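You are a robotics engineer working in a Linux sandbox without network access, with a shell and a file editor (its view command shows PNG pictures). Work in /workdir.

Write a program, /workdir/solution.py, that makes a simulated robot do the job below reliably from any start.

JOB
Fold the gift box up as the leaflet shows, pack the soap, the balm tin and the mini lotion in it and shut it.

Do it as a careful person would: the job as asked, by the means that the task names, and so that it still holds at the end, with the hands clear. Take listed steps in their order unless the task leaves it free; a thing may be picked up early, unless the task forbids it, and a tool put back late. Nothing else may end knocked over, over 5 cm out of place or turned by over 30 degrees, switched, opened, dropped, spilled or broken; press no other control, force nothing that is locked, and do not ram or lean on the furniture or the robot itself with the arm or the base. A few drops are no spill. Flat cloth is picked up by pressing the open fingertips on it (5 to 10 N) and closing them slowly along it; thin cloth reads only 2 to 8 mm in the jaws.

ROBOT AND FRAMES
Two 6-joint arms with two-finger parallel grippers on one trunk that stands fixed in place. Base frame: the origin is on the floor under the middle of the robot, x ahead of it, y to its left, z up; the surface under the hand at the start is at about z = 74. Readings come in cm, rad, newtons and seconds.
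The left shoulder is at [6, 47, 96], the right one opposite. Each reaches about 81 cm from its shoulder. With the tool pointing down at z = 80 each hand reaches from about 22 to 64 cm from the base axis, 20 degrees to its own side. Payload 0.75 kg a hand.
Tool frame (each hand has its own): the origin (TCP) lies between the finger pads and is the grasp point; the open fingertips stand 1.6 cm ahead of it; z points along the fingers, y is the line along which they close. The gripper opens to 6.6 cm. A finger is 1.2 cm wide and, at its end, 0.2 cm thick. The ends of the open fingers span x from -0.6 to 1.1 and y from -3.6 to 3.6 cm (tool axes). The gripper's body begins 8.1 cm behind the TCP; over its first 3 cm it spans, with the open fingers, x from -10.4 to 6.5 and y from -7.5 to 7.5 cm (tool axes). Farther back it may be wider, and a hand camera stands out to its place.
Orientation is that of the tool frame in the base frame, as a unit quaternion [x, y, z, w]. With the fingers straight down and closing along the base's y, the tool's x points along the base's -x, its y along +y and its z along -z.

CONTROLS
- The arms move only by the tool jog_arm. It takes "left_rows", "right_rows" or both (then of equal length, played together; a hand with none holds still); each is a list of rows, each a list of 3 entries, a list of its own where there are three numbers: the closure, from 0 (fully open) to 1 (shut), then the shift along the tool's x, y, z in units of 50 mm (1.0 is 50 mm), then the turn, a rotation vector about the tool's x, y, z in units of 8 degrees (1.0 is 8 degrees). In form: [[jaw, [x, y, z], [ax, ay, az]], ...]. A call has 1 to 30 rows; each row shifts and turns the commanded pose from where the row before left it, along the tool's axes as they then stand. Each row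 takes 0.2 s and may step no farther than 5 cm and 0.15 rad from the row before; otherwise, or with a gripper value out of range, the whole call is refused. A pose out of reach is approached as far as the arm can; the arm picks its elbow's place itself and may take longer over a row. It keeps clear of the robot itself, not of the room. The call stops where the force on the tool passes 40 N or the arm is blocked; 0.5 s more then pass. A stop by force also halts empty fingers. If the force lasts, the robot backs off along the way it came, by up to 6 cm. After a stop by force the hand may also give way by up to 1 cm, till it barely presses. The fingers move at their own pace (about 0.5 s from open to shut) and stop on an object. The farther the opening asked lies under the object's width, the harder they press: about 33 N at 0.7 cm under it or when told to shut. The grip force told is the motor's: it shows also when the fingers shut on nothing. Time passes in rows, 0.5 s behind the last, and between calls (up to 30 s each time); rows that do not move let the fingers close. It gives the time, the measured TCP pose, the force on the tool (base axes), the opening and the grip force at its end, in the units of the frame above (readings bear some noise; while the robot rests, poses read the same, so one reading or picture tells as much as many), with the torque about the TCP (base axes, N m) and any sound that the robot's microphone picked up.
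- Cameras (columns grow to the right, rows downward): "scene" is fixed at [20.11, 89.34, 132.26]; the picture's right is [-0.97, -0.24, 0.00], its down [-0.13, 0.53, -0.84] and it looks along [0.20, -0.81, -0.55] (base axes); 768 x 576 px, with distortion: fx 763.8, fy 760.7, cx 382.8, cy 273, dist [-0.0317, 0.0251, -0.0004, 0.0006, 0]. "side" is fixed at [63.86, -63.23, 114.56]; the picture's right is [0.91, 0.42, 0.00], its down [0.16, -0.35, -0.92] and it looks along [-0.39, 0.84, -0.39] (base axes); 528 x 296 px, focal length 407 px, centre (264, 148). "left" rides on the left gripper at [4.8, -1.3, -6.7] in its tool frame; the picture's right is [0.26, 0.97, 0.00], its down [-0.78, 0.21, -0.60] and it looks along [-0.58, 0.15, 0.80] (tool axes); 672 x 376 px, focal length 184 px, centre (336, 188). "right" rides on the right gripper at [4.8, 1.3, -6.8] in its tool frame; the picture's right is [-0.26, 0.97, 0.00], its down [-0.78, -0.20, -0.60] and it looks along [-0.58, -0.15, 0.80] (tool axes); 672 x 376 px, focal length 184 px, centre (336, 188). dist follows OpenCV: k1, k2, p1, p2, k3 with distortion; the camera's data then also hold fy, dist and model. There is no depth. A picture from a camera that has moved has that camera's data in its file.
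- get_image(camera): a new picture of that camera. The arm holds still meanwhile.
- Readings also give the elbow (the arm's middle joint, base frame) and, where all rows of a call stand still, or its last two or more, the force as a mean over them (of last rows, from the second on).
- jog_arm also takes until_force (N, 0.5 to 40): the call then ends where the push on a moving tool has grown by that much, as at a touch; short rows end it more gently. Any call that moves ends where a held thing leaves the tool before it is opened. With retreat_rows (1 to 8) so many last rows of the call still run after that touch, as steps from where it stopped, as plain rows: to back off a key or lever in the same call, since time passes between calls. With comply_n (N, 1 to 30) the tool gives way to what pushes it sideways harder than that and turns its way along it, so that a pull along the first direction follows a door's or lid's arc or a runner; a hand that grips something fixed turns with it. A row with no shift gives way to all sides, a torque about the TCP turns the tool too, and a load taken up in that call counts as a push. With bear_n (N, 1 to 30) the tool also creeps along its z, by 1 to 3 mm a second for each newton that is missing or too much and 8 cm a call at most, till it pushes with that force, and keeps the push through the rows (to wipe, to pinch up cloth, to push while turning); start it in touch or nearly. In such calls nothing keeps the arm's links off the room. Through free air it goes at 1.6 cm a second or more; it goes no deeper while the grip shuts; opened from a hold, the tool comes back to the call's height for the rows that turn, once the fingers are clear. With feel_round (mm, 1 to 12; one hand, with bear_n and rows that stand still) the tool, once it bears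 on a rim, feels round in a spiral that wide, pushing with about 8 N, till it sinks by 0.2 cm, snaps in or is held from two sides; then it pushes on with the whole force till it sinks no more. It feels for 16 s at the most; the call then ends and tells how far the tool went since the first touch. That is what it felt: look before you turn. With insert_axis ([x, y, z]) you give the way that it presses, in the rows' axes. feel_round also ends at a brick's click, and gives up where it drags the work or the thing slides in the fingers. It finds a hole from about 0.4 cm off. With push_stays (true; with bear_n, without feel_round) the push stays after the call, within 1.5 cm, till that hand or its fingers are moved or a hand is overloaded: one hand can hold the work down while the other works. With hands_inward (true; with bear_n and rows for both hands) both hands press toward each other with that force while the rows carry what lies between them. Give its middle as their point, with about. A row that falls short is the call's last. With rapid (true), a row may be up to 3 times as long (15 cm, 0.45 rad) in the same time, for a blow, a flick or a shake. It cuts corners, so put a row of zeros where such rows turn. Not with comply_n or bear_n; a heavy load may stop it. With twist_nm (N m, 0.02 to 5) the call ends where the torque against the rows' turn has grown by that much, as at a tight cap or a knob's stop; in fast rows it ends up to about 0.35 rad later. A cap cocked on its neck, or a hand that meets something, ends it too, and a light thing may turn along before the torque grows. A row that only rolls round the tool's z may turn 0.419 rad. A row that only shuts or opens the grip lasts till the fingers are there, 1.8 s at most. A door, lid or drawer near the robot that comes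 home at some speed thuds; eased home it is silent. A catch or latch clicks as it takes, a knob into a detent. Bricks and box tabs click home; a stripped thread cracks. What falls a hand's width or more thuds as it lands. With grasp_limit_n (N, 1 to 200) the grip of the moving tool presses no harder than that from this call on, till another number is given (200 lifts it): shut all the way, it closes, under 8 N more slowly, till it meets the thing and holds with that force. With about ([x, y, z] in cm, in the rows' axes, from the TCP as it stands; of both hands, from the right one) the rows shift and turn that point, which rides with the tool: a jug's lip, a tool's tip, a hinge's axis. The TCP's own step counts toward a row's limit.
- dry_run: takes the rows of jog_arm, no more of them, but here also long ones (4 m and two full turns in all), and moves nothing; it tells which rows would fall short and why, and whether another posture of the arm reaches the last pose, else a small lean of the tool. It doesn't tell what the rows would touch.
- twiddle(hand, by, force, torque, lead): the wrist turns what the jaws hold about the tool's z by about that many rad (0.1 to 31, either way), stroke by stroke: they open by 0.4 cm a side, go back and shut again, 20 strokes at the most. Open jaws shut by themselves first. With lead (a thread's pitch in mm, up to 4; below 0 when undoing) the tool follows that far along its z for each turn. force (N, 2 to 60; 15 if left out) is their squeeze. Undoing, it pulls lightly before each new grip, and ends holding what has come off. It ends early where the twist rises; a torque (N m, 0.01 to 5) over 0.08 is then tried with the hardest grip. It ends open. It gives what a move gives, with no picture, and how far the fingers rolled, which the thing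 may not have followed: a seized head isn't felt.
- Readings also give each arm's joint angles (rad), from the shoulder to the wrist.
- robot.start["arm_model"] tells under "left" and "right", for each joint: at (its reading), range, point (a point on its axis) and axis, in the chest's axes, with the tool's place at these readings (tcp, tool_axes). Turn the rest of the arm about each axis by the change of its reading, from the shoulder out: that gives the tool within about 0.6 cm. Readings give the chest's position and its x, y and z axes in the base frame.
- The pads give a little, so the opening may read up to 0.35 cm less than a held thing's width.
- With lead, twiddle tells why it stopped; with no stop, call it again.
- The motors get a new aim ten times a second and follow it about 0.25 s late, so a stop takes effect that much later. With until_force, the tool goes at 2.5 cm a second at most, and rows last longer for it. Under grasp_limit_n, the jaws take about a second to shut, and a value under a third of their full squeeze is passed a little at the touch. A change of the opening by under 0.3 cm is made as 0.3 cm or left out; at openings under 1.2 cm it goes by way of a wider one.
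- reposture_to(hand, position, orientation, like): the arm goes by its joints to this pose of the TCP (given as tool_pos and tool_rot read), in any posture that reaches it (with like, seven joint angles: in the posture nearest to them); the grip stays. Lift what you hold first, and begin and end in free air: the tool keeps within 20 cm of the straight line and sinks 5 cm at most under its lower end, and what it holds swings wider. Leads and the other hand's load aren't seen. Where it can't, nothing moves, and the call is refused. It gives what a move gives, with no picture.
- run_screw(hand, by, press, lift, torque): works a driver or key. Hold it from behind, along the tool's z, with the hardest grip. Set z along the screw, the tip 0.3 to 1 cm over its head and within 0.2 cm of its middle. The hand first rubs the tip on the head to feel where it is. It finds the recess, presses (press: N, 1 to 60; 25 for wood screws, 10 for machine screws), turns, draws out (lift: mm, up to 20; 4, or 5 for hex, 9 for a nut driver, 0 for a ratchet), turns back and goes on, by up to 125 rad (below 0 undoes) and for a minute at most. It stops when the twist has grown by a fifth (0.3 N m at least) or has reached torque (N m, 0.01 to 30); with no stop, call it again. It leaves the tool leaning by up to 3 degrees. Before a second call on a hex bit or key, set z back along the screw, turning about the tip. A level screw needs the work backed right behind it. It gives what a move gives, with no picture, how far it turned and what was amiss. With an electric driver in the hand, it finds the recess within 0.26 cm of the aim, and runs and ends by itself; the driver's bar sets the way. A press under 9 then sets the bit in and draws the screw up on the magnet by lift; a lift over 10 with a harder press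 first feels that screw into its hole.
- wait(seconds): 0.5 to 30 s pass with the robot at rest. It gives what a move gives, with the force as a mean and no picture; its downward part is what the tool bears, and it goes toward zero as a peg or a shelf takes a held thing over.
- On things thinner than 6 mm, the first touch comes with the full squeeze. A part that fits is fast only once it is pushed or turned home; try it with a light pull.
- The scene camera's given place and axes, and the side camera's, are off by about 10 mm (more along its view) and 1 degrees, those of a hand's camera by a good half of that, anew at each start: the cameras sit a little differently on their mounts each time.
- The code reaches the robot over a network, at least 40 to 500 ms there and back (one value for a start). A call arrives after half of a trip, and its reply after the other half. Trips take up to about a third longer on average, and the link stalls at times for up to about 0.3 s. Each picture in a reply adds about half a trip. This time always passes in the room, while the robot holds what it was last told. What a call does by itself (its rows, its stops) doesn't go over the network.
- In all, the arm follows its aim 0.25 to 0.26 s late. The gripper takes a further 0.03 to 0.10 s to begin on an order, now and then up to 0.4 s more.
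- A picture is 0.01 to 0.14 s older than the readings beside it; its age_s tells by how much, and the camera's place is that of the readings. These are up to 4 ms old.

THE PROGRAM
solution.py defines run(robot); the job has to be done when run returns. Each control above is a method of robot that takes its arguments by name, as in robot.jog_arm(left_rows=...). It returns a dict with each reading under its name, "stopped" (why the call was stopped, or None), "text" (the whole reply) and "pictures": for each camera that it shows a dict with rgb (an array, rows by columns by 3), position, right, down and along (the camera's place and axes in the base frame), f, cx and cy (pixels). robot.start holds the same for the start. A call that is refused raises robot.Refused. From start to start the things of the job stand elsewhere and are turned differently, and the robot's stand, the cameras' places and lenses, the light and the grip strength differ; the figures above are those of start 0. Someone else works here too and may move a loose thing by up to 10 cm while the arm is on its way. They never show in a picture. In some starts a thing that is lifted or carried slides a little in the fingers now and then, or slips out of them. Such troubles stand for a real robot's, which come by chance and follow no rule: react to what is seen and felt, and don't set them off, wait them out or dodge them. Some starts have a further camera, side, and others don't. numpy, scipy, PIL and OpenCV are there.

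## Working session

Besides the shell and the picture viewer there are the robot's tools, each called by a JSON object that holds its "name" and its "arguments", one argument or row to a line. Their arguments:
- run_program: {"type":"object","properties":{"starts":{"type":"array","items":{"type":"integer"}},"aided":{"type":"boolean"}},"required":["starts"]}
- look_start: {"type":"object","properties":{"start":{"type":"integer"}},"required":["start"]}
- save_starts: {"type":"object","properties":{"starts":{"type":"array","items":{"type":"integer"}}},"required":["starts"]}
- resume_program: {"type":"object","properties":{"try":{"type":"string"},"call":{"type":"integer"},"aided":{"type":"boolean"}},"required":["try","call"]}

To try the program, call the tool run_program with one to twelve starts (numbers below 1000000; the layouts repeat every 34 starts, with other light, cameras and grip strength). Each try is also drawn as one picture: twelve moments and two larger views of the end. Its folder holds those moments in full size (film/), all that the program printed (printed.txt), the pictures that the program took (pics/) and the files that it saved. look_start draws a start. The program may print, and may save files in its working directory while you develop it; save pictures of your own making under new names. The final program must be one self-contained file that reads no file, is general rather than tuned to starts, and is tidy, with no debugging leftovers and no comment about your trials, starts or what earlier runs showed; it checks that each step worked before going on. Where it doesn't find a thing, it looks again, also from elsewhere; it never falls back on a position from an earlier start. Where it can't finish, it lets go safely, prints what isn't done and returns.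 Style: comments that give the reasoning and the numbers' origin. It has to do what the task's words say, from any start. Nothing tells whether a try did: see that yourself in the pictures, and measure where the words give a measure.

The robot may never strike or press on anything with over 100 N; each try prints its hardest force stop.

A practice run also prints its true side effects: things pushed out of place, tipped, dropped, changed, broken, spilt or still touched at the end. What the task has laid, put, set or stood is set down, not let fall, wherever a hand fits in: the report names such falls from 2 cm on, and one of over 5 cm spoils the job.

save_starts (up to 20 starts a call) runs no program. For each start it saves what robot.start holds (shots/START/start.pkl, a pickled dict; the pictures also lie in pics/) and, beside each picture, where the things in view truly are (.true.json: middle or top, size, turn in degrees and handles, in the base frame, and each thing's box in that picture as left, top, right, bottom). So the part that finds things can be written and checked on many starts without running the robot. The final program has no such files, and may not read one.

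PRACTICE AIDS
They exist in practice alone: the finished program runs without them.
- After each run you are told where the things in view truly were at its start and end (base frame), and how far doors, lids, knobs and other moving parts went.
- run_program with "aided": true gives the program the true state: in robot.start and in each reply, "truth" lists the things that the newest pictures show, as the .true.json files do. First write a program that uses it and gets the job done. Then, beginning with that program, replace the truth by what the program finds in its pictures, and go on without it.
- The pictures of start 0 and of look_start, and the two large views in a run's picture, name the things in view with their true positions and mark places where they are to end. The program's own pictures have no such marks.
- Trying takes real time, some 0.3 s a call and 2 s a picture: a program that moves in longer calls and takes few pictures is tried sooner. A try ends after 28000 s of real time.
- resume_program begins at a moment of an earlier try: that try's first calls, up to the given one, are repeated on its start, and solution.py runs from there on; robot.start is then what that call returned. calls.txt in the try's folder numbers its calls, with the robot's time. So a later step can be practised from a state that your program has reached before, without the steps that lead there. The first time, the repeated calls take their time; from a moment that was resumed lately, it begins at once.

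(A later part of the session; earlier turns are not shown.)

{"name": "run_program", "arguments": {
  "starts": [228,229,230,231,232,233,234,235,236,237,238,239],
  "aided": true
}}

```text
start 228: the program ran to its end; ended at 864 s after 420 calls; force stops 0; side effects: none; picture: runs/100_start228/film.png
truly, at the start (base frame, cm): gift box middle [40.3, 19.8, 74.1], turned 27.0 degrees; soap middle [53.6, -19.0, 75.9], turned -112.0 degrees; gift box inside top [40.2, 19.9, 74.3], turned 27.0 degrees; balm tin middle [45.3, -15.8, 75.8], turned -128.0 degrees; mini lotion middle [38.0, -10.7, 75.9], turned -33.0 degrees; parts board middle [45.8, -14.9, 74.4], turned -118.0 degrees; gift box left side middle [30.4, 14.8, 74.1], turned to 0.0 degrees (shut 90.0, open 0.0); gift box left front ear middle [34.7, 6.3, 74.1], turned to -0.0 degrees (shut 90.0, open 0.0); gift box left back ear middle [26.2, 23.1, 74.1], turned to 0.0 degrees (shut 90.0, open 0.0); gift box front wall middle [44.5, 11.5, 74.1], turned to -0.0 degrees (shut 90.0, open 0.0); gift box wall top middle [45.7, 9.0, 74.1], turned to -0.0 degrees (shut 90.0, open 0.0); gift box inner wall middle [46.9, 6.6, 74.1], turned to 0.0 degrees (shut 90.0, open 0.0); gift box back wall middle [36.1, 28.1, 74.1], turned to -0.0 degrees (shut 90.0, open 0.0); gift box left lid wing middle [23.1, 31.8, 74.1], turned to 0.0 degrees (shut 90.0, open 0.0); gift box right front ear middle [54.4, 16.3, 74.1], turned to -0.0 degrees (shut 90.0, open 0.0); gift box right side middle [50.2, 24.8, 74.1], turned to 0.0 degrees (shut 90.0, open 0.0)
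truly, at the end (base frame, cm): gift box middle [39.0, 17.1, 74.1], turned 14.0 degrees; soap middle [36.4, 14.6, 75.4], turned 12.0 degrees; gift box inside top [39.0, 17.3, 74.3], turned 14.0 degrees; balm tin middle [43.6, 17.0, 75.3], turned -33.0 degrees; mini lotion middle [38.7, 21.0, 75.4], turned 104.0 degrees; gift box back wall middle [37.4, 24.0, 76.6], turned to 87.4 degrees (shut 90.0, open 0.0); parts board middle [45.8, -14.9, 74.4], turned -118.0 degrees; gift box left back ear middle [31.7, 22.1, 76.6], turned to 89.4 degrees (shut 90.0, open 0.0); gift box right back ear middle [43.3, 25.0, 76.6], turned to 89.4 degrees (shut 90.0, open 0.0); gift box lid middle [38.9, 17.8, 78.9], turned to 93.4 degrees (shut 90.0, open 0.0); gift box left lid wing middle [30.9, 15.6, 77.0], turned to 87.8 degrees (shut 90.0, open 0.0); gift box right lid wing middle [47.0, 19.6, 77.0], turned to 88.3 degrees (shut 90.0, open 0.0); gift box left side middle [30.6, 15.1, 76.6], turned to 89.4 degrees (shut 90.0, open 0.0); gift box right side middle [47.5, 19.2, 76.6], turned to 89.4 degrees (shut 90.0, open 0.0); gift box wall top middle [40.6, 10.7, 79.0], turned to 88.3 degrees (shut 90.0, open 0.0); gift box lid flap middle [40.4, 11.5, 76.8], turned to 86.2 degrees (shut 90.0, open 0.0)
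truly, parts that move: gift box left side turns from 90 (shut) to 0 (open) degrees: 0 at the start, 0 to 144.2 on the way, 89.4 at the end; gift box left front ear turns from 90 (shut) to 0 (open) degrees: -0 at the start, -22.6 to 150.1 on the way, 89.6 at the end; gift box left back ear turns from 90 (shut) to 0 (open) degrees: 0 at the start, -22.6 to 149.6 on the way, 89.4 at the end; gift box front wall turns from 90 (shut) to 0 (open) degrees: -0 at the start, -1.2 to 90.6 on the way, 89.4 at the end; gift box wall top turns from 90 (shut) to 0 (open) degrees: -0 at the start, -0.2 to 96.9 on the way, 88.3 at the end; gift box inner wall turns from 90 (shut) to 0 (open) degrees: 0 at the start, 0 to 110.7 on the way, 90.9 at the end; gift box back wall turns from 90 (shut) to 0 (open) degrees: -0 at the start, -1.2 to 90.5 on the way, 87.4 at the end; gift box left lid wing turns from 90 (shut) to 0 (open) degrees: 0 at the start, -0.3 to 146.8 on the way, 87.8 at the end
finished

start 229: the program ran to its end; ended at 909 s after 433 calls; force stops 0; side effects: none; picture: runs/100_start229/film.png
truly, at the start (base frame, cm): gift box middle [48.7, 18.5, 74.1], turned -21.0 degrees; soap middle [63.5, -19.7, 75.9], turned -121.0 degrees; gift box inside top [48.7, 18.7, 74.3], turned -21.0 degrees; balm tin middle [55.8, -15.2, 75.8], turned -137.0 degrees; mini lotion middle [49.4, -9.1, 75.9], turned -42.0 degrees; gift box left front ear middle [34.9, 13.7, 74.1], turned to -0.0 degrees (shut 90.0, open 0.0); gift box left side middle [38.3, 22.5, 74.1], turned to 0.0 degrees (shut 90.0, open 0.0); gift box wall top middle [44.3, 7.3, 74.1], turned to -0.0 degrees (shut 90.0, open 0.0); gift box front wall middle [45.3, 9.8, 74.1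], turned to -0.0 degrees (shut 90.0, open 0.0); gift box inner wall middle [43.3, 4.8, 74.1], turned to 0.0 degrees (shut 90.0, open 0.0); gift box left back ear middle [41.7, 31.2, 74.1], turned to 0.0 degrees (shut 90.0, open 0.0); gift box right front ear middle [55.5, 5.7, 74.1], turned to -0.0 degrees (shut 90.0, open 0.0); gift box back wall middle [52.0, 27.2, 74.1], turned to -0.0 degrees (shut 90.0, open 0.0); gift box right side middle [59.0, 14.5, 74.1], turned to 0.0 degrees (shut 90.0, open 0.0); gift box left lid wing middle [46.0, 39.3, 74.1], turned to 0.0 degrees (shut 90.0, open 0.0); gift box right back ear middle [62.3, 23.1, 74.1], turned to 0.0 degrees (shut 90.0, open 0.0)
truly, at the end (base frame, cm): gift box middle [40.2, 17.3, 74.1], turned 14.0 degrees; soap middle [37.6, 15.0, 75.4], turned 13.0 degrees; gift box inside top [40.2, 17.5, 74.3], turned 14.0 degrees; balm tin middle [44.8, 17.2, 75.3], turned -37.0 degrees; mini lotion middle [39.8, 21.2, 75.4], turned 105.0 degrees; gift box back wall middle [38.5, 24.1, 76.6], turned to 87.6 degrees (shut 90.0, open 0.0); gift box left back ear middle [32.8, 22.2, 76.6], turned to 89.7 degrees (shut 90.0, open 0.0); gift box right back ear middle [44.4, 25.1, 76.6], turned to 89.7 degrees (shut 90.0, open 0.0); gift box lid middle [40.0, 18.0, 78.8], turned to 93.4 degrees (shut 90.0, open 0.0); gift box left lid wing middle [32.1, 15.7, 77.0], turned to 87.7 degrees (shut 90.0, open 0.0); gift box left side middle [31.8, 15.1, 76.6], turned to 89.3 degrees (shut 90.0, open 0.0); gift box right lid wing middle [48.1, 19.8, 77.0], turned to 87.7 degrees (shut 90.0, open 0.0); gift box right side middle [48.6, 19.4, 76.6], turned to 89.3 degrees (shut 90.0, open 0.0); parts board middle [56.4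, -14.4, 74.4], turned -127.0 degrees; gift box wall top middle [41.8, 10.9, 79.0], turned to 89.6 degrees (shut 90.0, open 0.0); gift box lid flap middle [41.6, 11.7, 76.8], turned to 86.3 degrees (shut 90.0, open 0.0)
truly, parts that move: gift box left front ear turns from 90 (shut) to 0 (open) degrees: -0 at the start, -22.3 to 150.1 on the way, 89.6 at the end; gift box left side turns from 90 (shut) to 0 (open) degrees: 0 at the start, 0 to 144.1 on the way, 89.3 at the end; gift box wall top turns from 90 (shut) to 0 (open) degrees: -0 at the start, -0.4 to 97.1 on the way, 89.6 at the end; gift box front wall turns from 90 (shut) to 0 (open) degrees: -0 at the start, -2.8 to 90.6 on the way, 89.4 at the end; gift box inner wall turns from 90 (shut) to 0 (open) degrees: 0 at the start, 0 to 109.2 on the way, 89.5 at the end; gift box left back ear turns from 90 (shut) to 0 (open) degrees: 0 at the start, -22.3 to 148.6 on the way, 89.7 at the end; gift box right front ear turns from 90 (shut) to 0 (open) degrees: -0 at the start, -18.6 to 149.9 on the way, 89.6 at the end; gift box back wall turns from 90 (shut) to 0 (open) degrees: -0 at the start, -1.2 to 90.5 on the way, 87.6 at the end
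finished

start 230: the program ran to its end; ended at 1029 s after 449 calls; force stops 0; side effects: none; picture: runs/100_start230/film.png
truly, at the start (base frame, cm): gift box middle [43.5, 12.9, 74.1], turned -2.0 degrees; soap middle [33.2, -16.6, 75.9], turned 102.0 degrees; gift box inside top [43.5, 13.0, 74.3], turned -2.0 degrees; balm tin middle [41.9, -14.7, 75.8], turned 86.0 degrees; mini lotion middle [50.7, -14.7, 75.9], turned -179.0 degrees; gift box left side middle [32.4, 13.3, 74.1], turned to 0.0 degrees (shut 90.0, open 0.0); gift box left front ear middle [32.0, 3.8, 74.1], turned to -0.0 degrees (shut 90.0, open 0.0); parts board middle [42.0, -15.7, 74.4], turned 96.0 degrees; gift box left back ear middle [32.8, 22.6, 74.1], turned to 0.0 degrees (shut 90.0, open 0.0); gift box front wall middle [43.1, 3.6, 74.1], turned to -0.0 degrees (shut 90.0, open 0.0); gift box wall top middle [43.0, 0.8, 74.1], turned to -0.0 degrees (shut 90.0, open 0.0); gift box back wall middle [43.8, 22.2, 74.1], turned to -0.0 degrees (shut 90.0, open 0.0); gift box inner wall middle [42.9, -1.9, 74.1], turned to 0.0 degrees (shut 90.0, open 0.0); gift box right side middle [54.5, 12.4, 74.1], turned to 0.0 degrees (shut 90.0, open 0.0); gift box left lid wing middle [34.2, 31.7, 74.1], turned to 0.0 degrees (shut 90.0, open 0.0); gift box right front ear middle [54.1, 3.0, 74.1], turned to -0.0 degrees (shut 90.0, open 0.0)
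truly, at the end (base frame, cm): gift box middle [40.0, 17.1, 74.1], turned 14.0 degrees; soap middle [37.0, 14.7, 75.4], turned -169.0 degrees; gift box inside top [39.9, 17.2, 74.3], turned 14.0 degrees; balm tin middle [45.1, 16.8, 75.3], turned 177.0 degrees; mini lotion middle [40.3, 21.0, 75.4], turned -77.0 degrees; parts board middle [42.0, -15.7, 74.4], turned 96.0 degrees; gift box back wall middle [38.3, 23.9, 76.6], turned to 88.3 degrees (shut 90.0, open 0.0); gift box left back ear middle [32.6, 22.1, 76.6], turned to 89.4 degrees (shut 90.0, open 0.0); gift box right back ear middle [44.2, 24.9, 76.6], turned to 89.5 degrees (shut 90.0, open 0.0); gift box lid middle [39.8, 17.7, 78.9], turned to 92.2 degrees (shut 90.0, open 0.0); gift box left lid wing middle [31.9, 15.5, 77.1], turned to 87.7 degrees (shut 90.0, open 0.0); gift box right lid wing middle [47.9, 19.4, 77.1], turned to 87.7 degrees (shut 90.0, open 0.0); gift box left side middle [31.5, 15.0, 76.6], turned to 89.2 degrees (shut 90.0, open 0.0); gift box right side middle [48.4, 19.1, 76.6], turned to 89.2 degrees (shut 90.0, open 0.0); gift box wall top middle [41.5, 10.7, 79.0], turned to 89.2 degrees (shut 90.0, open 0.0); gift box lid flap middle [41.4, 11.4, 76.9], turned to 87.6 degrees (shut 90.0, open 0.0)
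truly, parts that move: gift box left side turns from 90 (shut) to 0 (open) degrees: 0 at the start, 0 to 143.9 on the way, 89.2 at the end; gift box left front ear turns from 90 (shut) to 0 (open) degrees: -0 at the start, -21.9 to 150.1 on the way, 89.6 at the end; gift box left back ear turns from 90 (shut) to 0 (open) degrees: 0 at the start, -21.9 to 150.5 on the way, 89.4 at the end; gift box front wall turns from 90 (shut) to 0 (open) degrees: -0 at the start, -2 to 90.6 on the way, 89.4 at the end; gift box wall top turns from 90 (shut) to 0 (open) degrees: -0 at the start, -0.2 to 97.3 on the way, 89.2 at the end; gift box back wall turns from 90 (shut) to 0 (open) degrees: -0 at the start, -1.3 to 90.5 on the way, 88.3 at the end; gift box inner wall turns from 90 (shut) to 0 (open) degrees: 0 at the start, 0 to 110.8 on the way, 90 at the end; gift box right side turns from 90 (shut) to 0 (open) degrees: 0 at the start, -0.1 to 141.3 on the way, 89.2 at the end
finished

start 231: the program ran to its end; ended at 947 s after 413 calls; force stops 0; side effects: none; picture: runs/100_start231/film.png
truly, at the start (base frame, cm): gift box middle [34.6, 11.3, 74.1], turned -19.0 degrees; soap middle [44.9, -34.1, 75.9], turned -177.0 degrees; gift box inside top [34.7, 11.5, 74.3], turned -19.0 degrees; balm tin middle [44.3, -25.3, 75.8], turned 167.0 degrees; mini lotion middle [45.8, -16.5, 75.9], turned -98.0 degrees; parts board middle [45.3, -25.3, 74.4], turned 177.0 degrees; gift box front wall middle [31.5, 2.5, 74.1], turned to -0.0 degrees (shut 90.0, open 0.0); gift box left side middle [24.2, 15.0, 74.1], turned to 0.0 degrees (shut 90.0, open 0.0); gift box left front ear middle [21.1, 6.0, 74.1], turned to -0.0 degrees (shut 90.0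, open 0.0); gift box wall top middle [30.6, -0.1, 74.1], turned to -0.0 degrees (shut 90.0, open 0.0); gift box inner wall middle [29.8, -2.6, 74.1], turned to 0.0 degrees (shut 90.0, open 0.0); gift box back wall middle [37.7, 20.1, 74.1], turned to -0.0 degrees (shut 90.0, open 0.0); gift box left back ear middle [27.3, 23.7, 74.1], turned to 0.0 degrees (shut 90.0, open 0.0); gift box right side middle [45.1, 7.7, 74.1], turned to 0.0 degrees (shut 90.0, open 0.0); gift box right front ear middle [41.9, -1.3, 74.1], turned to -0.0 degrees (shut 90.0, open 0.0); gift box right back ear middle [48.1, 16.4, 74.1], turned to 0.0 degrees (shut 90.0, open 0.0)
truly, at the end (base frame, cm): gift box middle [40.2, 16.4, 74.1], turned 11.0 degrees; soap middle [37.3, 13.9, 75.4], turned 9.0 degrees; gift box inside top [40.1, 16.5, 74.3], turned 11.0 degrees; balm tin middle [45.0, 15.9, 75.3], turned -91.0 degrees; mini lotion middle [40.1, 20.1, 75.4], turned -78.0 degrees; parts board middle [45.3, -25.3, 74.4], turned 177.0 degrees; gift box back wall middle [38.8, 23.3, 76.6], turned to 87.4 degrees (shut 90.0, open 0.0); gift box left back ear middle [33.0, 21.7, 76.6], turned to 89.4 degrees (shut 90.0, open 0.0); gift box right back ear middle [44.7, 24.0, 76.6], turned to 89.4 degrees (shut 90.0, open 0.0); gift box lid middle [40.0, 17.1, 78.9], turned to 93.1 degrees (shut 90.0, open 0.0); gift box left lid wing middle [32.0, 15.2, 77.1], turned to 87.8 degrees (shut 90.0, open 0.0); gift box left side middle [31.7, 14.7, 76.6], turned to 89.6 degrees (shut 90.0, open 0.0); gift box right lid wing middle [48.2, 18.4, 77.1], turned to 87.8 degrees (shut 90.0, open 0.0); gift box right side middle [48.7, 18.1, 76.6], turned to 89.6 degrees (shut 90.0, open 0.0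); gift box wall top middle [41.5, 9.9, 78.9], turned to 92.3 degrees (shut 90.0, open 0.0); gift box lid flap middle [41.3, 10.7, 76.9], turned to 86.5 degrees (shut 90.0, open 0.0)
truly, parts that move: gift box front wall turns from 90 (shut) to 0 (open) degrees: -0 at the start, -2.1 to 90.6 on the way, 89.4 at the end; gift box left side turns from 90 (shut) to 0 (open) degrees: 0 at the start, 0 to 143.2 on the way, 89.6 at the end; gift box left front ear turns from 90 (shut) to 0 (open) degrees: -0 at the start, -20 to 150.8 on the way, 89.6 at the end; gift box wall top turns from 90 (shut) to 0 (open) degrees: -0 at the start, -0.3 to 97 on the way, 92.3 at the end; gift box inner wall turns from 90 (shut) to 0 (open) degrees: 0 at the start, 0 to 110.7 on the way, 86.9 at the end; gift box back wall turns from 90 (shut) to 0 (open) degrees: -0 at the start, -1.5 to 90.6 on the way, 87.4 at the end; gift box left back ear turns from 90 (shut) to 0 (open) degrees: 0 at the start, -20 to 149.4 on the way, 89.4 at the end; gift box right side turns from 90 (shut) to 0 (open) degrees: 0 at the start, 0 to 143 on the way, 89.6 at the end
finished

start 232: the program ran to its end; ended at 885 s after 424 calls; force stops 0; side effects: none; picture: runs/100_start232/film.png
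truly, at the start (base frame, cm): gift box middle [44.5, 18.3, 74.1], turned -31.0 degrees; soap middle [46.9, -16.2, 75.9], turned 75.0 degrees; gift box inside top [44.6, 18.5, 74.3], turned -31.0 degrees; balm tin middle [55.5, -18.5, 75.8], turned 59.0 degrees; mini lotion middle [63.3, -22.6, 75.9], turned 154.0 degrees; gift box left front ear middle [30.1, 15.9, 74.1], turned to -0.0 degrees (shut 90.0, open 0.0); gift box wall top middle [38.3, 8.0, 74.1], turned to -0.0 degrees (shut 90.0, open 0.0); gift box front wall middle [39.7, 10.4, 74.1], turned to -0.0 degrees (shut 90.0, open 0.0); gift box inner wall middle [36.9, 5.7, 74.1], turned to 0.0 degrees (shut 90.0, open 0.0); gift box left side middle [35.0, 24.1, 74.1], turned to 0.0 degrees (shut 90.0, open 0.0); gift box right front ear middle [49.1, 4.5, 74.1], turned to -0.0 degrees (shut 90.0, open 0.0); gift box right side middle [54.0, 12.6, 74.1], turned to 0.0 degrees (shut 90.0, open 0.0); gift box left back ear middle [39.8, 32.0, 74.1], turned to 0.0 degrees (shut 90.0, open 0.0); gift box back wall middle [49.3, 26.3, 74.1], turned to -0.0 degrees (shut 90.0, open 0.0); gift box right back ear middle [58.7, 20.6, 74.1], turned to 0.0 degrees (shut 90.0, open 0.0); parts board middle [55.1, -19.4, 74.4], turned 69.0 degrees
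truly, at the end (base frame, cm): gift box middle [39.3, 16.8, 74.1], turned 14.0 degrees; soap middle [36.8, 14.6, 75.4], turned -168.0 degrees; gift box inside top [39.2, 16.9, 74.3], turned 14.0 degrees; balm tin middle [44.0, 16.5, 75.3], turned 161.0 degrees; mini lotion middle [38.8, 20.9, 75.4], turned -76.0 degrees; gift box back wall middle [37.6, 23.5, 76.6], turned to 88.8 degrees (shut 90.0, open 0.0); gift box left back ear middle [31.9, 21.6, 76.6], turned to 91.1 degrees (shut 90.0, open 0.0); gift box right back ear middle [43.5, 24.5, 76.6], turned to 91.1 degrees (shut 90.0, open 0.0); gift box lid middle [39.1, 17.3, 78.7], turned to 93.7 degrees (shut 90.0, open 0.0); gift box left lid wing middle [31.1, 15.1, 76.9], turned to 87.8 degrees (shut 90.0, open 0.0); gift box left side middle [30.8, 14.7, 76.6], turned to 89.6 degrees (shut 90.0, open 0.0); gift box right lid wing middle [47.2, 19.1, 76.9], turned to 87.8 degrees (shut 90.0, open 0.0); parts board middle [55.1, -19.4, 74.4], turned 69.0 degrees; gift box right side middle [47.7, 18.8, 76.6], turned to 89.6 degrees (shut 90.0, open 0.0); gift box wall top middle [40.8, 10.3, 79.0], turned to 87.5 degrees (shut 90.0, open 0.0); gift box lid flap middle [40.7, 11.1, 76.4], turned to 86.2 degrees (shut 90.0, open 0.0)
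truly, parts that move: gift box left front ear turns from 90 (shut) to 0 (open) degrees: -0 at the start, -14.8 to 150.1 on the way, 89.6 at the end; gift box wall top turns from 90 (shut) to 0 (open) degrees: -0 at the start, -0.4 to 97.4 on the way, 87.5 at the end; gift box front wall turns from 90 (shut) to 0 (open) degrees: -0 at the start, -1.3 to 90.5 on the way, 89.4 at the end; gift box inner wall turns from 90 (shut) to 0 (open) degrees: 0 at the start, 0 to 110 on the way, 91.6 at the end; gift box left side turns from 90 (shut) to 0 (open) degrees: 0 at the start, 0 to 141.6 on the way, 89.6 at the end; gift box right front ear turns from 90 (shut) to 0 (open) degrees: -0 at the start, -16.8 to 149.9 on the way, 89.6 at the end; gift box right side turns from 90 (shut) to 0 (open) degrees: 0 at the start, 0 to 142.1 on the way, 89.6 at the end; gift box left back ear turns from 90 (shut) to 0 (open) degrees: 0 at the start, -14.8 to 148.9 on the way, 91.1 at the end
finished

start 233: the program ran to its end; ended at 854 s after 418 calls; force stops 0; side effects: none; picture: runs/100_start233/film.png
truly, at the start (base frame, cm): gift box middle [42.0, 16.3, 74.1], turned -28.0 degrees; soap middle [45.0, -11.5, 75.9], turned 117.0 degrees; gift box inside top [42.1, 16.4, 74.3], turned -28.0 degrees; balm tin middle [52.8, -7.4, 75.8], turned 101.0 degrees; mini lotion middle [61.4, -5.3, 75.9], turned -164.0 degrees; gift box left side middle [32.3, 21.5, 74.1], turned to 0.0 degrees (shut 90.0, open 0.0); gift box left back ear middle [36.7, 29.6, 74.1], turned to 0.0 degrees (shut 90.0, open 0.0); gift box left front ear middle [27.8, 13.1, 74.1], turned to -0.0 degrees (shut 90.0, open 0.0); gift box back wall middle [46.4, 24.5,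 74.1], turned to -0.0 degrees (shut 90.0, open 0.0); gift box front wall middle [37.6, 8.0, 74.1], turned to -0.0 degrees (shut 90.0, open 0.0); gift box wall top middle [36.3, 5.6, 74.1], turned to -0.0 degrees (shut 90.0, open 0.0); gift box inner wall middle [35.0, 3.3, 74.1], turned to 0.0 degrees (shut 90.0, open 0.0); gift box right side middle [51.8, 11.0, 74.1], turned to 0.0 degrees (shut 90.0, open 0.0); gift box left lid wing middle [41.9, 37.2, 74.1], turned to 0.0 degrees (shut 90.0, open 0.0); gift box lid middle [50.6, 32.2, 74.1], turned to -0.0 degrees (shut 90.0, open 0.0); gift box right back ear middle [56.1, 19.2, 74.1], turned to 0.0 degrees (shut 90.0, open 0.0)
truly, at the end (base frame, cm): gift box middle [39.5, 16.6, 74.1], turned 14.0 degrees; soap middle [36.8, 14.2, 75.4], turned -168.0 degrees; gift box inside top [39.4, 16.8, 74.3], turned 14.0 degrees; balm tin middle [44.3, 16.4, 75.3], turned -165.0 degrees; mini lotion middle [38.8, 20.3, 75.4], turned -76.0 degrees; gift box back wall middle [37.7, 23.4, 76.6], turned to 87.2 degrees (shut 90.0, open 0.0); gift box left back ear middle [32.0, 21.5, 76.6], turned to 89.4 degrees (shut 90.0, open 0.0); gift box right back ear middle [43.6, 24.5, 76.6], turned to 89.4 degrees (shut 90.0, open 0.0); gift box lid middle [39.3, 17.3, 79.2], turned to 90.4 degrees (shut 90.0, open 0.0); gift box left lid wing middle [31.4, 14.9, 77.4], turned to 87.7 degrees (shut 90.0, open 0.0); gift box right lid wing middle [47.4, 19.0, 77.4], turned to 87.7 degrees (shut 90.0, open 0.0); gift box left side middle [31.1, 14.5, 76.6], turned to 89.3 degrees (shut 90.0, open 0.0); gift box right side middle [47.9, 18.8, 76.6], turned to 89.3 degrees (shut 90.0, open 0.0); parts board middle [53.2, -8.4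, 74.4], turned 111.0 degrees; gift box wall top middle [41.1, 10.2, 78.9], turned to 91.0 degrees (shut 90.0, open 0.0); gift box lid flap middle [40.9, 11.0, 77.5], turned to 88.8 degrees (shut 90.0, open 0.0)
truly, parts that move: gift box left side turns from 90 (shut) to 0 (open) degrees: 0 at the start, 0 to 142.6 on the way, 89.3 at the end; gift box left back ear turns from 90 (shut) to 0 (open) degrees: 0 at the start, -18.3 to 149.8 on the way, 89.4 at the end; gift box left front ear turns from 90 (shut) to 0 (open) degrees: -0 at the start, -18.3 to 150.2 on the way, 89.6 at the end; gift box back wall turns from 90 (shut) to 0 (open) degrees: -0 at the start, -1.3 to 90.5 on the way, 87.2 at the end; gift box front wall turns from 90 (shut) to 0 (open) degrees: -0 at the start, -1.1 to 90.2 on the way, 89.4 at the end; gift box wall top turns from 90 (shut) to 0 (open) degrees: -0 at the start, -0.3 to 97.3 on the way, 91 at the end; gift box inner wall turns from 90 (shut) to 0 (open) degrees: 0 at the start, 0 to 108 on the way, 88.1 at the end; gift box right side turns from 90 (shut) to 0 (open) degrees: 0 at the start, 0 to 143 on the way, 89.3 at the end
finished

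start 234: the program ran to its end; ended at 566 s after 258 calls; force stops 0; side effects: none; picture: runs/100_start234/film.png
truly, at the start (base frame, cm): gift box middle [44.5, 9.9, 74.1], turned 2.0 degrees; soap middle [50.3, -11.7, 75.9], turned 10.0 degrees; gift box inside top [44.5, 10.1, 74.3], turned 2.0 degrees; balm tin middle [51.9, -20.5, 75.8], turned -6.0 degrees; mini lotion middle [51.4, -29.3, 75.9], turned 89.0 degrees; gift box left side middle [33.5, 9.5, 74.1], turned to 0.0 degrees (shut 90.0, open 0.0); gift box left front ear middle [33.8, 0.1, 74.1], turned to -0.0 degrees (shut 90.0, open 0.0); gift box left back ear middle [33.2, 18.8, 74.1], turned to 0.0 degrees (shut 90.0, open 0.0); gift box inner wall middle [45.0, -4.9, 74.1], turned to 0.0 degrees (shut 90.0, open 0.0); gift box wall top middle [44.9, -2.2, 74.1], turned to -0.0 degrees (shut 90.0, open 0.0); parts board middle [50.9, -20.5, 74.4], turned 4.0 degrees; gift box back wall middle [44.3, 19.2, 74.1], turned to -0.0 degrees (shut 90.0, open 0.0); gift box front wall middle [44.8, 0.6, 74.1], turned to -0.0 degrees (shut 90.0, open 0.0); gift box left lid wing middle [34.0, 28.0, 74.1], turned to 0.0 degrees (shut 90.0, open 0.0); gift box lid middle [44.0, 28.0, 74.1], turned to 0.0 degrees (shut 90.0, open 0.0); gift box right side middle [55.6, 10.2, 74.1], turned to 0.0 degrees (shut 90.0, open 0.0)
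truly, at the end (base frame, cm): gift box middle [38.1, 12.9, 74.2], turned 8.0 degrees; soap middle [50.3, -11.7, 75.9], turned 10.0 degrees; gift box inside top [38.1, 13.1, 74.3], turned 8.0 degrees; balm tin middle [51.9, -20.5, 75.8], turned -6.0 degrees; mini lotion middle [51.4, -29.3, 75.9], turned 89.0 degrees; gift box left front ear middle [32.3, 5.3, 77.4], turned to 86.8 degrees (shut 90.0, open 0.0); gift box left side middle [28.7, 11.6, 76.4], turned to 70.1 degrees (shut 90.0, open 0.0); gift box wall top middle [39.6, 1.3, 76.2], turned to -0.8 degrees (shut 90.0, open 0.0); gift box front wall middle [39.3, 3.8, 75.1], turned to 23.0 degrees (shut 90.0, open 0.0); gift box inner wall middle [40.0, -1.2, 77.1], turned to -1.1 degrees (shut 90.0, open 0.0); gift box left back ear middle [30.3, 18.6, 77.3], turned to 86.3 degrees (shut 90.0, open 0.0); gift box right front ear middle [44.8, 6.9, 76.8], turned to 85.7 degrees (shut 90.0, open 0.0); gift box right side middle [46.8, 14.1, 76.6], turned to 85.8 degrees (shut 90.0, open 0.0); gift box back wall middle [36.8, 22.1, 74.2], turned to 0.2 degrees (shut 90.0, open 0.0); gift box right back ear middle [43.3, 20.4, 76.7], turned to 86.4 degrees (shut 90.0, open 0.0); gift box lid middle [35.7, 30.8, 74.2], turned to -0.3 degrees (shut 90.0, open 0.0)
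truly, parts that move: gift box left side turns from 90 (shut) to 0 (open) degrees: 0 at the start, 0 to 143.8 on the way, 70.1 at the end; gift box left front ear turns from 90 (shut) to 0 (open) degrees: -0 at the start, -21.7 to 149.9 on the way, 86.8 at the end; gift box left back ear turns from 90 (shut) to 0 (open) degrees: 0 at the start, -21.7 to 150.2 on the way, 86.3 at the end; gift box inner wall turns from 90 (shut) to 0 (open) degrees: 0 at the start, -1.2 to 1.5 on the way, -1.1 at the end; gift box wall top turns from 90 (shut) to 0 (open) degrees: -0 at the start, -1.4 to 1.8 on the way, -0.8 at the end; gift box back wall turns from 90 (shut) to 0 (open) degrees: -0 at the start, -1.3 to 0.4 on the way, 0.2 at the end; gift box front wall turns from 90 (shut) to 0 (open) degrees: -0 at the start, -1.5 to 67.3 on the way, 23 at the end; gift box left lid wing turns from 90 (shut) to 0 (open) degrees: 0 at the start, 0 to 0.6 on the way, 0.4 at the end
stopped at roll_front the front wall does not lock

start 235: the program ran to its end; ended at 846 s after 398 calls; force stops 0; side effects: none; picture: runs/100_start235/film.png
truly, at the start (base frame, cm): gift box middle [48.2, 11.1, 74.1], turned -11.0 degrees; soap middle [41.0, -24.5, 75.9], turned 111.0 degrees; gift box inside top [48.2, 11.3, 74.3], turned -11.0 degrees; balm tin middle [49.2, -21.2, 75.8], turned 95.0 degrees; mini lotion middle [58.0, -19.9, 75.9], turned -170.0 degrees; gift box left side middle [37.3, 13.3, 74.1], turned to 0.0 degrees (shut 90.0, open 0.0); gift box left back ear middle [39.2, 22.4, 74.1], turned to 0.0 degrees (shut 90.0, open 0.0); gift box back wall middle [50.0, 20.3, 74.1], turned to -0.0 degrees (shut 90.0, open 0.0); gift box left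 front ear middle [35.5, 4.0, 74.1], turned to -0.0 degrees (shut 90.0, open 0.0); gift box front wall middle [46.3, 2.0, 74.1], turned to -0.0 degrees (shut 90.0, open 0.0); gift box left lid wing middle [42.0, 31.2, 74.1], turned to 0.0 degrees (shut 90.0, open 0.0); parts board middle [49.5, -22.2, 74.4], turned 105.0 degrees; gift box wall top middle [45.8, -0.7, 74.1], turned to -0.0 degrees (shut 90.0, open 0.0); gift box lid middle [51.8, 28.9, 74.1], turned to -0.0 degrees (shut 90.0, open 0.0); gift box inner wall middle [45.3, -3.3, 74.1], turned to 0.0 degrees (shut 90.0, open 0.0); gift box right side middle [59.0, 8.9, 74.1], turned to 0.0 degrees (shut 90.0, open 0.0)
truly, at the end (base frame, cm): gift box middle [40.4, 16.1, 74.1], turned 15.0 degrees; soap middle [37.5, 13.6, 75.4], turned -166.0 degrees; gift box inside top [40.4, 16.3, 74.3], turned 15.0 degrees; balm tin middle [45.1, 16.1, 75.3], turned -162.0 degrees; mini lotion middle [40.1, 20.1, 75.4], turned -76.0 degrees; gift box back wall middle [38.6, 22.9, 76.6], turned to 87.2 degrees (shut 90.0, open 0.0); gift box left back ear middle [33.0, 21.0, 76.6], turned to 89.4 degrees (shut 90.0, open 0.0); parts board middle [49.5, -22.2, 74.4], turned 105.0 degrees; gift box right back ear middle [44.5, 24.0, 76.6], turned to 89.4 degrees (shut 90.0, open 0.0); gift box lid middle [40.2, 16.8, 79.1], turned to 91.4 degrees (shut 90.0, open 0.0); gift box left lid wing middle [32.3, 14.4, 77.3], turned to 87.7 degrees (shut 90.0, open 0.0); gift box right lid wing middle [48.3, 18.6, 77.3], turned to 87.7 degrees (shut 90.0, open 0.0); gift box left side middle [32.0, 13.9, 76.6], turned to 89.3 degrees (shut 90.0, open 0.0); gift box right side middle [48.8, 18.3, 76.6], turned to 89.3 degrees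 (shut 90.0, open 0.0); gift box wall top middle [42.1, 9.7, 78.9], turned to 91.1 degrees (shut 90.0, open 0.0); gift box lid flap middle [41.9, 10.6, 77.3], turned to 88.0 degrees (shut 90.0, open 0.0)
truly, parts that move: gift box left side turns from 90 (shut) to 0 (open) degrees: 0 at the start, 0 to 142.5 on the way, 89.3 at the end; gift box left back ear turns from 90 (shut) to 0 (open) degrees: 0 at the start, -18 to 149.3 on the way, 89.4 at the end; gift box back wall turns from 90 (shut) to 0 (open) degrees: -0 at the start, -1.4 to 90.5 on the way, 87.2 at the end; gift box left front ear turns from 90 (shut) to 0 (open) degrees: -0 at the start, -18.1 to 150.6 on the way, 89.6 at the end; gift box front wall turns from 90 (shut) to 0 (open) degrees: -0 at the start, -3.8 to 90.5 on the way, 89.4 at the end; gift box left lid wing turns from 90 (shut) to 0 (open) degrees: 0 at the start, 0 to 146.9 on the way, 87.7 at the end; gift box wall top turns from 90 (shut) to 0 (open) degrees: -0 at the start, -0.2 to 97.2 on the way, 91.1 at the end; gift box lid turns from 90 (shut) to 0 (open) degrees: -0 at the start, -0.2 to 91.4 on the way, 91.4 at the end
finished

start 236: the program ran to its end; ended at 809 s after 396 calls; force stops 0; side effects: none; picture: runs/100_start236/film.png
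truly, at the start (base frame, cm): gift box middle [34.1, 15.5, 74.1], turned -11.0 degrees; soap middle [33.5, -14.5, 75.9], turned 97.0 degrees; gift box inside top [34.1, 15.7, 74.3], turned -11.0 degrees; balm tin middle [42.3, -13.3, 75.8], turned 81.0 degrees; mini lotion middle [51.1, -14.1, 75.9], turned 176.0 degrees; gift box front wall middle [32.2, 6.4, 74.1], turned to -0.0 degrees (shut 90.0, open 0.0); gift box wall top middle [31.7, 3.7, 74.1], turned to -0.0 degrees (shut 90.0, open 0.0); gift box inner wall middle [31.2, 1.1, 74.1], turned to 0.0 degrees (shut 90.0, open 0.0); gift box right front ear middle [43.0, 4.1, 74.1], turned to -0.0 degrees (shut 90.0, open 0.0); gift box right side middle [44.9, 13.4, 74.1], turned to 0.0 degrees (shut 90.0, open 0.0); gift box left front ear middle [21.4, 8.4, 74.1], turned to -0.0 degrees (shut 90.0, open 0.0); gift box left side middle [23.2, 17.7, 74.1], turned to 0.0 degrees (shut 90.0, open 0.0); gift box back wall middle [35.9, 24.7, 74.1], turned to -0.0 degrees (shut 90.0, open 0.0); gift box right back ear middle [46.7, 22.5, 74.1], turned to 0.0 degrees (shut 90.0, open 0.0); gift box left back ear middle [25.1, 26.8, 74.1], turned to 0.0 degrees (shut 90.0, open 0.0); parts board middle [42.3, -14.3, 74.4], turned 91.0 degrees
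truly, at the end (base frame, cm): gift box middle [39.8, 17.2, 74.1], turned 14.0 degrees; soap middle [36.6, 14.9, 75.4], turned -170.0 degrees; gift box inside top [39.7, 17.4, 74.3], turned 14.0 degrees; balm tin middle [44.1, 17.0, 75.3], turned 171.0 degrees; mini lotion middle [39.5, 21.0, 75.4], turned -77.0 degrees; parts board middle [42.3, -14.3, 74.4], turned 91.0 degrees; gift box back wall middle [38.1, 24.0, 76.6], turned to 87.6 degrees (shut 90.0, open 0.0); gift box left back ear middle [32.4, 22.1, 76.6], turned to 89.4 degrees (shut 90.0, open 0.0); gift box right back ear middle [44.0, 25.0, 76.6], turned to 89.4 degrees (shut 90.0, open 0.0); gift box lid middle [39.6, 17.9, 78.9], turned to 92.7 degrees (shut 90.0, open 0.0); gift box left lid wing middle [31.7, 15.6, 77.1], turned to 87.7 degrees (shut 90.0, open 0.0); gift box right lid wing middle [47.7, 19.6, 77.1], turned to 88.1 degrees (shut 90.0, open 0.0); gift box left side middle [31.4, 15.1, 76.6], turned to 89.2 degrees (shut 90.0, open 0.0); gift box right side middle [48.2, 19.3, 76.6], turned to 89.2 degrees (shut 90.0, open 0.0); gift box wall top middle [41.4, 10.8, 79.0], turned to 89.2 degrees (shut 90.0, open 0.0); gift box lid flap middle [41.2, 11.6, 76.9], turned to 86.9 degrees (shut 90.0, open 0.0)
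truly, parts that move: gift box front wall turns from 90 (shut) to 0 (open) degrees: -0 at the start, -2.1 to 90.6 on the way, 89.4 at the end; gift box wall top turns from 90 (shut) to 0 (open) degrees: -0 at the start, -0.3 to 97.7 on the way, 89.2 at the end; gift box inner wall turns from 90 (shut) to 0 (open) degrees: 0 at the start, 0 to 110.7 on the way, 90 at the end; gift box right front ear turns from 90 (shut) to 0 (open) degrees: -0 at the start, -16.5 to 149.2 on the way, 89.6 at the end; gift box right side turns from 90 (shut) to 0 (open) degrees: 0 at the start, 0 to 142 on the way, 89.2 at the end; gift box left front ear turns from 90 (shut) to 0 (open) degrees: -0 at the start, -20 to 150.5 on the way, 89.6 at the end; gift box left side turns from 90 (shut) to 0 (open) degrees: 0 at the start, -0.2 to 143.2 on the way, 89.2 at the end; gift box back wall turns from 90 (shut) to 0 (open) degrees: -0 at the start, -1.4 to 90.5 on the way, 87.6 at the end
finished

start 237: the program ran to its end; ended at 905 s after 390 calls; force stops 0; side effects: none; picture: runs/100_start237/film.png
truly, at the start (base frame, cm): gift box middle [36.6, 10.9, 74.1], turned -13.0 degrees; soap middle [41.5, -20.7, 75.9], turned 107.0 degrees; gift box inside top [36.7, 11.1, 74.3], turned -13.0 degrees; balm tin middle [50.0, -18.1, 75.8], turned 91.0 degrees; mini lotion middle [58.8, -17.5, 75.9], turned -174.0 degrees; gift box left side middle [25.9, 13.5, 74.1], turned to 0.0 degrees (shut 90.0, open 0.0); gift box back wall middle [38.8, 20.0, 74.1], turned to -0.0 degrees (shut 90.0, open 0.0); gift box left back ear middle [28.0, 22.5, 74.1], turned to 0.0 degrees (shut 90.0, open 0.0); gift box front wall middle [34.5, 1.8, 74.1], turned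 to -0.0 degrees (shut 90.0, open 0.0); gift box left front ear middle [23.7, 4.2, 74.1], turned to -0.0 degrees (shut 90.0, open 0.0); gift box wall top middle [33.8, -0.8, 74.1], turned to -0.0 degrees (shut 90.0, open 0.0); gift box right side middle [47.4, 8.4, 74.1], turned to 0.0 degrees (shut 90.0, open 0.0); gift box inner wall middle [33.2, -3.5, 74.1], turned to 0.0 degrees (shut 90.0, open 0.0); gift box right back ear middle [49.5, 17.4, 74.1], turned to 0.0 degrees (shut 90.0, open 0.0); gift box lid middle [40.8, 28.5, 74.1], turned to -0.0 degrees (shut 90.0, open 0.0); gift box left lid wing middle [31.2, 31.1, 74.1], turned to 0.0 degrees (shut 90.0, open 0.0)
truly, at the end (base frame, cm): gift box middle [38.9, 17.3, 74.1], turned 14.0 degrees; soap middle [36.4, 15.4, 75.4], turned -168.0 degrees; gift box inside top [38.9, 17.4, 74.3], turned 14.0 degrees; balm tin middle [43.2, 17.2, 75.3], turned -169.0 degrees; mini lotion middle [38.9, 21.6, 75.4], turned -75.0 degrees; gift box back wall middle [37.3, 24.1, 76.6], turned to 87.4 degrees (shut 90.0, open 0.0); gift box left back ear middle [31.6, 22.2, 76.6], turned to 89.4 degrees (shut 90.0, open 0.0); gift box right back ear middle [43.2, 25.1, 76.6], turned to 89.4 degrees (shut 90.0, open 0.0); gift box lid middle [38.8, 18.0, 78.9], turned to 92.9 degrees (shut 90.0, open 0.0); parts board middle [50.2, -19.1, 74.4], turned 101.0 degrees; gift box left lid wing middle [30.8, 15.7, 77.1], turned to 87.7 degrees (shut 90.0, open 0.0); gift box right lid wing middle [46.9, 19.7, 77.1], turned to 87.7 degrees (shut 90.0, open 0.0); gift box left side middle [30.5, 15.2, 76.6], turned to 89.3 degrees (shut 90.0, open 0.0); gift box right side middle [47.4, 19.3, 76.6], turned to 89.3 degrees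 (shut 90.0, open 0.0); gift box wall top middle [40.5, 10.8, 79.0], turned to 87.0 degrees (shut 90.0, open 0.0); gift box lid flap middle [40.3, 11.7, 76.9], turned to 86.7 degrees (shut 90.0, open 0.0)
truly, parts that move: gift box left side turns from 90 (shut) to 0 (open) degrees: 0 at the start, 0 to 141.6 on the way, 89.3 at the end; gift box back wall turns from 90 (shut) to 0 (open) degrees: -0 at the start, -1.3 to 90.5 on the way, 87.4 at the end; gift box left back ear turns from 90 (shut) to 0 (open) degrees: 0 at the start, -14.7 to 148.6 on the way, 89.4 at the end; gift box front wall turns from 90 (shut) to 0 (open) degrees: -0 at the start, -1.3 to 90.6 on the way, 89.4 at the end; gift box left front ear turns from 90 (shut) to 0 (open) degrees: -0 at the start, -14.8 to 150.7 on the way, 89.6 at the end; gift box wall top turns from 90 (shut) to 0 (open) degrees: -0 at the start, -0.3 to 97.6 on the way, 87 at the end; gift box right side turns from 90 (shut) to 0 (open) degrees: 0 at the start, 0 to 141.1 on the way, 89.3 at the end; gift box inner wall turns from 90 (shut) to 0 (open) degrees: 0 at the start, 0 to 110.5 on the way, 92.1 at the end
finished

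start 238: the program ran to its end; ended at 872 s after 398 calls; force stops 0; side effects: none; picture: runs/100_start238/film.png
truly, at the start (base frame, cm): gift box middle [37.6, 21.3, 74.1], turned 46.0 degrees; soap middle [49.8, -13.6, 75.9], turned -100.0 degrees; gift box inside top [37.5, 21.4, 74.3], turned 46.0 degrees; balm tin middle [41.1, -12.2, 75.8], turned -116.0 degrees; mini lotion middle [32.9, -8.8, 75.9], turned -21.0 degrees; parts board middle [41.4, -11.2, 74.4], turned -106.0 degrees; gift box left front ear middle [36.9, 6.7, 74.1], turned to -0.0 degrees (shut 90.0, open 0.0); gift box back wall middle [30.9, 27.7, 74.1], turned to -0.0 degrees (shut 90.0, open 0.0); gift box left side middle [30.0, 13.3, 74.1], turned to 0.0 degrees (shut 90.0, open 0.0); gift box right side middle [45.2, 29.3, 74.1], turned to 0.0 degrees (shut 90.0, open 0.0); gift box left back ear middle [23.3, 19.7, 74.1], turned to 0.0 degrees (shut 90.0, open 0.0); gift box front wall middle [44.4, 14.8, 74.1], turned to -0.0 degrees (shut 90.0, open 0.0); gift box right back ear middle [38.5, 35.7, 74.1], turned to 0.0 degrees (shut 90.0, open 0.0); gift box lid middle [24.5, 33.8, 74.1], turned to -0.0 degrees (shut 90.0, open 0.0); gift box wall top middle [46.3, 12.9, 74.1], turned to -0.0 degrees (shut 90.0, open 0.0); gift box inner wall middle [48.3, 11.1, 74.1], turned to 0.0 degrees (shut 90.0, open 0.0)
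truly, at the end (base frame, cm): gift box middle [39.5, 17.0, 74.1], turned 13.0 degrees; soap middle [36.8, 14.7, 75.4], turned 11.0 degrees; gift box inside top [39.5, 17.2, 74.3], turned 13.0 degrees; balm tin middle [44.1, 16.7, 75.3], turned -31.0 degrees; mini lotion middle [39.3, 20.8, 75.4], turned 103.0 degrees; gift box back wall middle [37.9, 23.9, 76.6], turned to 87.6 degrees (shut 90.0, open 0.0); parts board middle [41.4, -11.2, 74.4], turned -106.0 degrees; gift box left back ear middle [32.2, 22.1, 76.6], turned to 89.4 degrees (shut 90.0, open 0.0); gift box right back ear middle [43.8, 24.8, 76.6], turned to 89.4 degrees (shut 90.0, open 0.0); gift box lid middle [39.3, 17.7, 78.9], turned to 92.6 degrees (shut 90.0, open 0.0); gift box left lid wing middle [31.3, 15.6, 77.1], turned to 87.7 degrees (shut 90.0, open 0.0); gift box left side middle [31.0, 15.1, 76.6], turned to 89.2 degrees (shut 90.0, open 0.0); gift box right lid wing middle [47.5, 19.3, 77.1], turned to 87.7 degrees (shut 90.0, open 0.0); gift box right side middle [48.0, 19.0, 76.6], turned to 89.2 degrees (shut 90.0, open 0.0); gift box wall top middle [41.0, 10.6, 79.0], turned to 88.9 degrees (shut 90.0, open 0.0); gift box lid flap middle [40.8, 11.4, 77.0], turned to 87.1 degrees (shut 90.0, open 0.0)
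truly, parts that move: gift box left front ear turns from 90 (shut) to 0 (open) degrees: -0 at the start, -25.8 to 150.3 on the way, 89.6 at the end; gift box back wall turns from 90 (shut) to 0 (open) degrees: -0 at the start, -1.4 to 90.5 on the way, 87.6 at the end; gift box left side turns from 90 (shut) to 0 (open) degrees: 0 at the start, 0 to 145.3 on the way, 89.2 at the end; gift box right side turns from 90 (shut) to 0 (open) degrees: 0 at the start, 0 to 144.5 on the way, 89.2 at the end; gift box left back ear turns from 90 (shut) to 0 (open) degrees: 0 at the start, -25.7 to 149.6 on the way, 89.4 at the end; gift box front wall turns from 90 (shut) to 0 (open) degrees: -0 at the start, -2.1 to 90.6 on the way, 89.4 at the end; gift box right back ear turns from 90 (shut) to 0 (open) degrees: 0 at the start, -23.6 to 150.2 on the way, 89.4 at the end; gift box lid turns from 90 (shut) to 0 (open) degrees: -0 at the start, -0.4 to 92.6 on the way, 92.6 at the end
finished

start 239: the program ran to its end; ended at 903 s after 399 calls; force stops 0; side effects: none; picture: runs/100_start239/film.png
truly, at the start (base frame, cm): gift box middle [33.5, 15.8, 74.1], turned -25.0 degrees; soap middle [50.9, -18.3, 75.9], turned -102.0 degrees; gift box inside top [33.6, 15.9, 74.3], turned -25.0 degrees; balm tin middle [42.3, -16.5, 75.8], turned -118.0 degrees; mini lotion middle [34.2, -12.8, 75.9], turned -23.0 degrees; gift box front wall middle [29.6, 7.3, 74.1], turned to -0.0 degrees (shut 90.0, open 0.0); gift box wall top middle [28.4, 4.9, 74.1], turned to -0.0 degrees (shut 90.0, open 0.0); gift box right front ear middle [39.5, 2.5, 74.1], turned to -0.0 degrees (shut 90.0, open 0.0); gift box right side middle [43.6, 11.1, 74.1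], turned to 0.0 degrees (shut 90.0, open 0.0); gift box inner wall middle [27.3, 2.4, 74.1], turned to 0.0 degrees (shut 90.0, open 0.0); gift box left front ear middle [19.5, 11.8, 74.1], turned to -0.0 degrees (shut 90.0, open 0.0); gift box back wall middle [37.5, 24.3, 74.1], turned to -0.0 degrees (shut 90.0, open 0.0); gift box left side middle [23.5, 20.5, 74.1], turned to -0.0 degrees (shut 90.0, open 0.0); gift box right back ear middle [47.5, 19.5, 74.1], turned to 0.0 degrees (shut 90.0, open 0.0); gift box left back ear middle [27.4, 28.9, 74.1], turned to 0.0 degrees (shut 90.0, open 0.0); parts board middle [42.6, -15.6, 74.4], turned -108.0 degrees
truly, at the end (base frame, cm): gift box middle [39.6, 16.9, 74.1], turned 14.0 degrees; soap middle [37.1, 14.5, 75.4], turned 9.0 degrees; gift box inside top [39.6, 17.1, 74.3], turned 14.0 degrees; balm tin middle [44.6, 16.7, 75.3], turned -24.0 degrees; mini lotion middle [39.1, 20.7, 75.4], turned 103.0 degrees; parts board middle [42.6, -15.6, 74.4], turned -108.0 degrees; gift box back wall middle [37.9, 23.7, 76.6], turned to 87.3 degrees (shut 90.0, open 0.0); gift box left back ear middle [32.2, 21.9, 76.6], turned to 89.4 degrees (shut 90.0, open 0.0); gift box right back ear middle [43.8, 24.8, 76.6], turned to 89.4 degrees (shut 90.0, open 0.0); gift box lid middle [39.4, 17.6, 78.9], turned to 92.7 degrees (shut 90.0, open 0.0); gift box left lid wing middle [31.5, 15.4, 77.1], turned to 87.7 degrees (shut 90.0, open 0.0); gift box left side middle [31.2, 14.9, 76.6], turned to 89.2 degrees (shut 90.0, open 0.0); gift box right lid wing middle [47.5, 19.3, 77.1], turned to 87.9 degrees (shut 90.0, open 0.0); gift box right side middle [48.0, 19.0, 76.6], turned to 89.2 degrees (shut 90.0, open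 0.0); gift box wall top middle [41.2, 10.5, 79.0], turned to 87.5 degrees (shut 90.0, open 0.0); gift box lid flap middle [41.0, 11.3, 77.0], turned to 86.9 degrees (shut 90.0, open 0.0)
truly, parts that move: gift box front wall turns from 90 (shut) to 0 (open) degrees: -0 at the start, -3.3 to 90.6 on the way, 89.4 at the end; gift box wall top turns from 90 (shut) to 0 (open) degrees: -0 at the start, -0.3 to 97.6 on the way, 87.5 at the end; gift box right front ear turns from 90 (shut) to 0 (open) degrees: -0 at the start, -23.3 to 150.4 on the way, 89.6 at the end; gift box right side turns from 90 (shut) to 0 (open) degrees: 0 at the start, 0 to 144.5 on the way, 89.2 at the end; gift box inner wall turns from 90 (shut) to 0 (open) degrees: 0 at the start, 0 to 109.3 on the way, 91.7 at the end; gift box left front ear turns from 90 (shut) to 0 (open) degrees: -0 at the start, -17.2 to 150.4 on the way, 89.6 at the end; gift box back wall turns from 90 (shut) to 0 (open) degrees: -0 at the start, -1.3 to 90.5 on the way, 87.3 at the end; gift box left side turns from 90 (shut) to 0 (open) degrees: -0 at the start, -0 to 142.2 on the way, 89.2 at the end
finished
```

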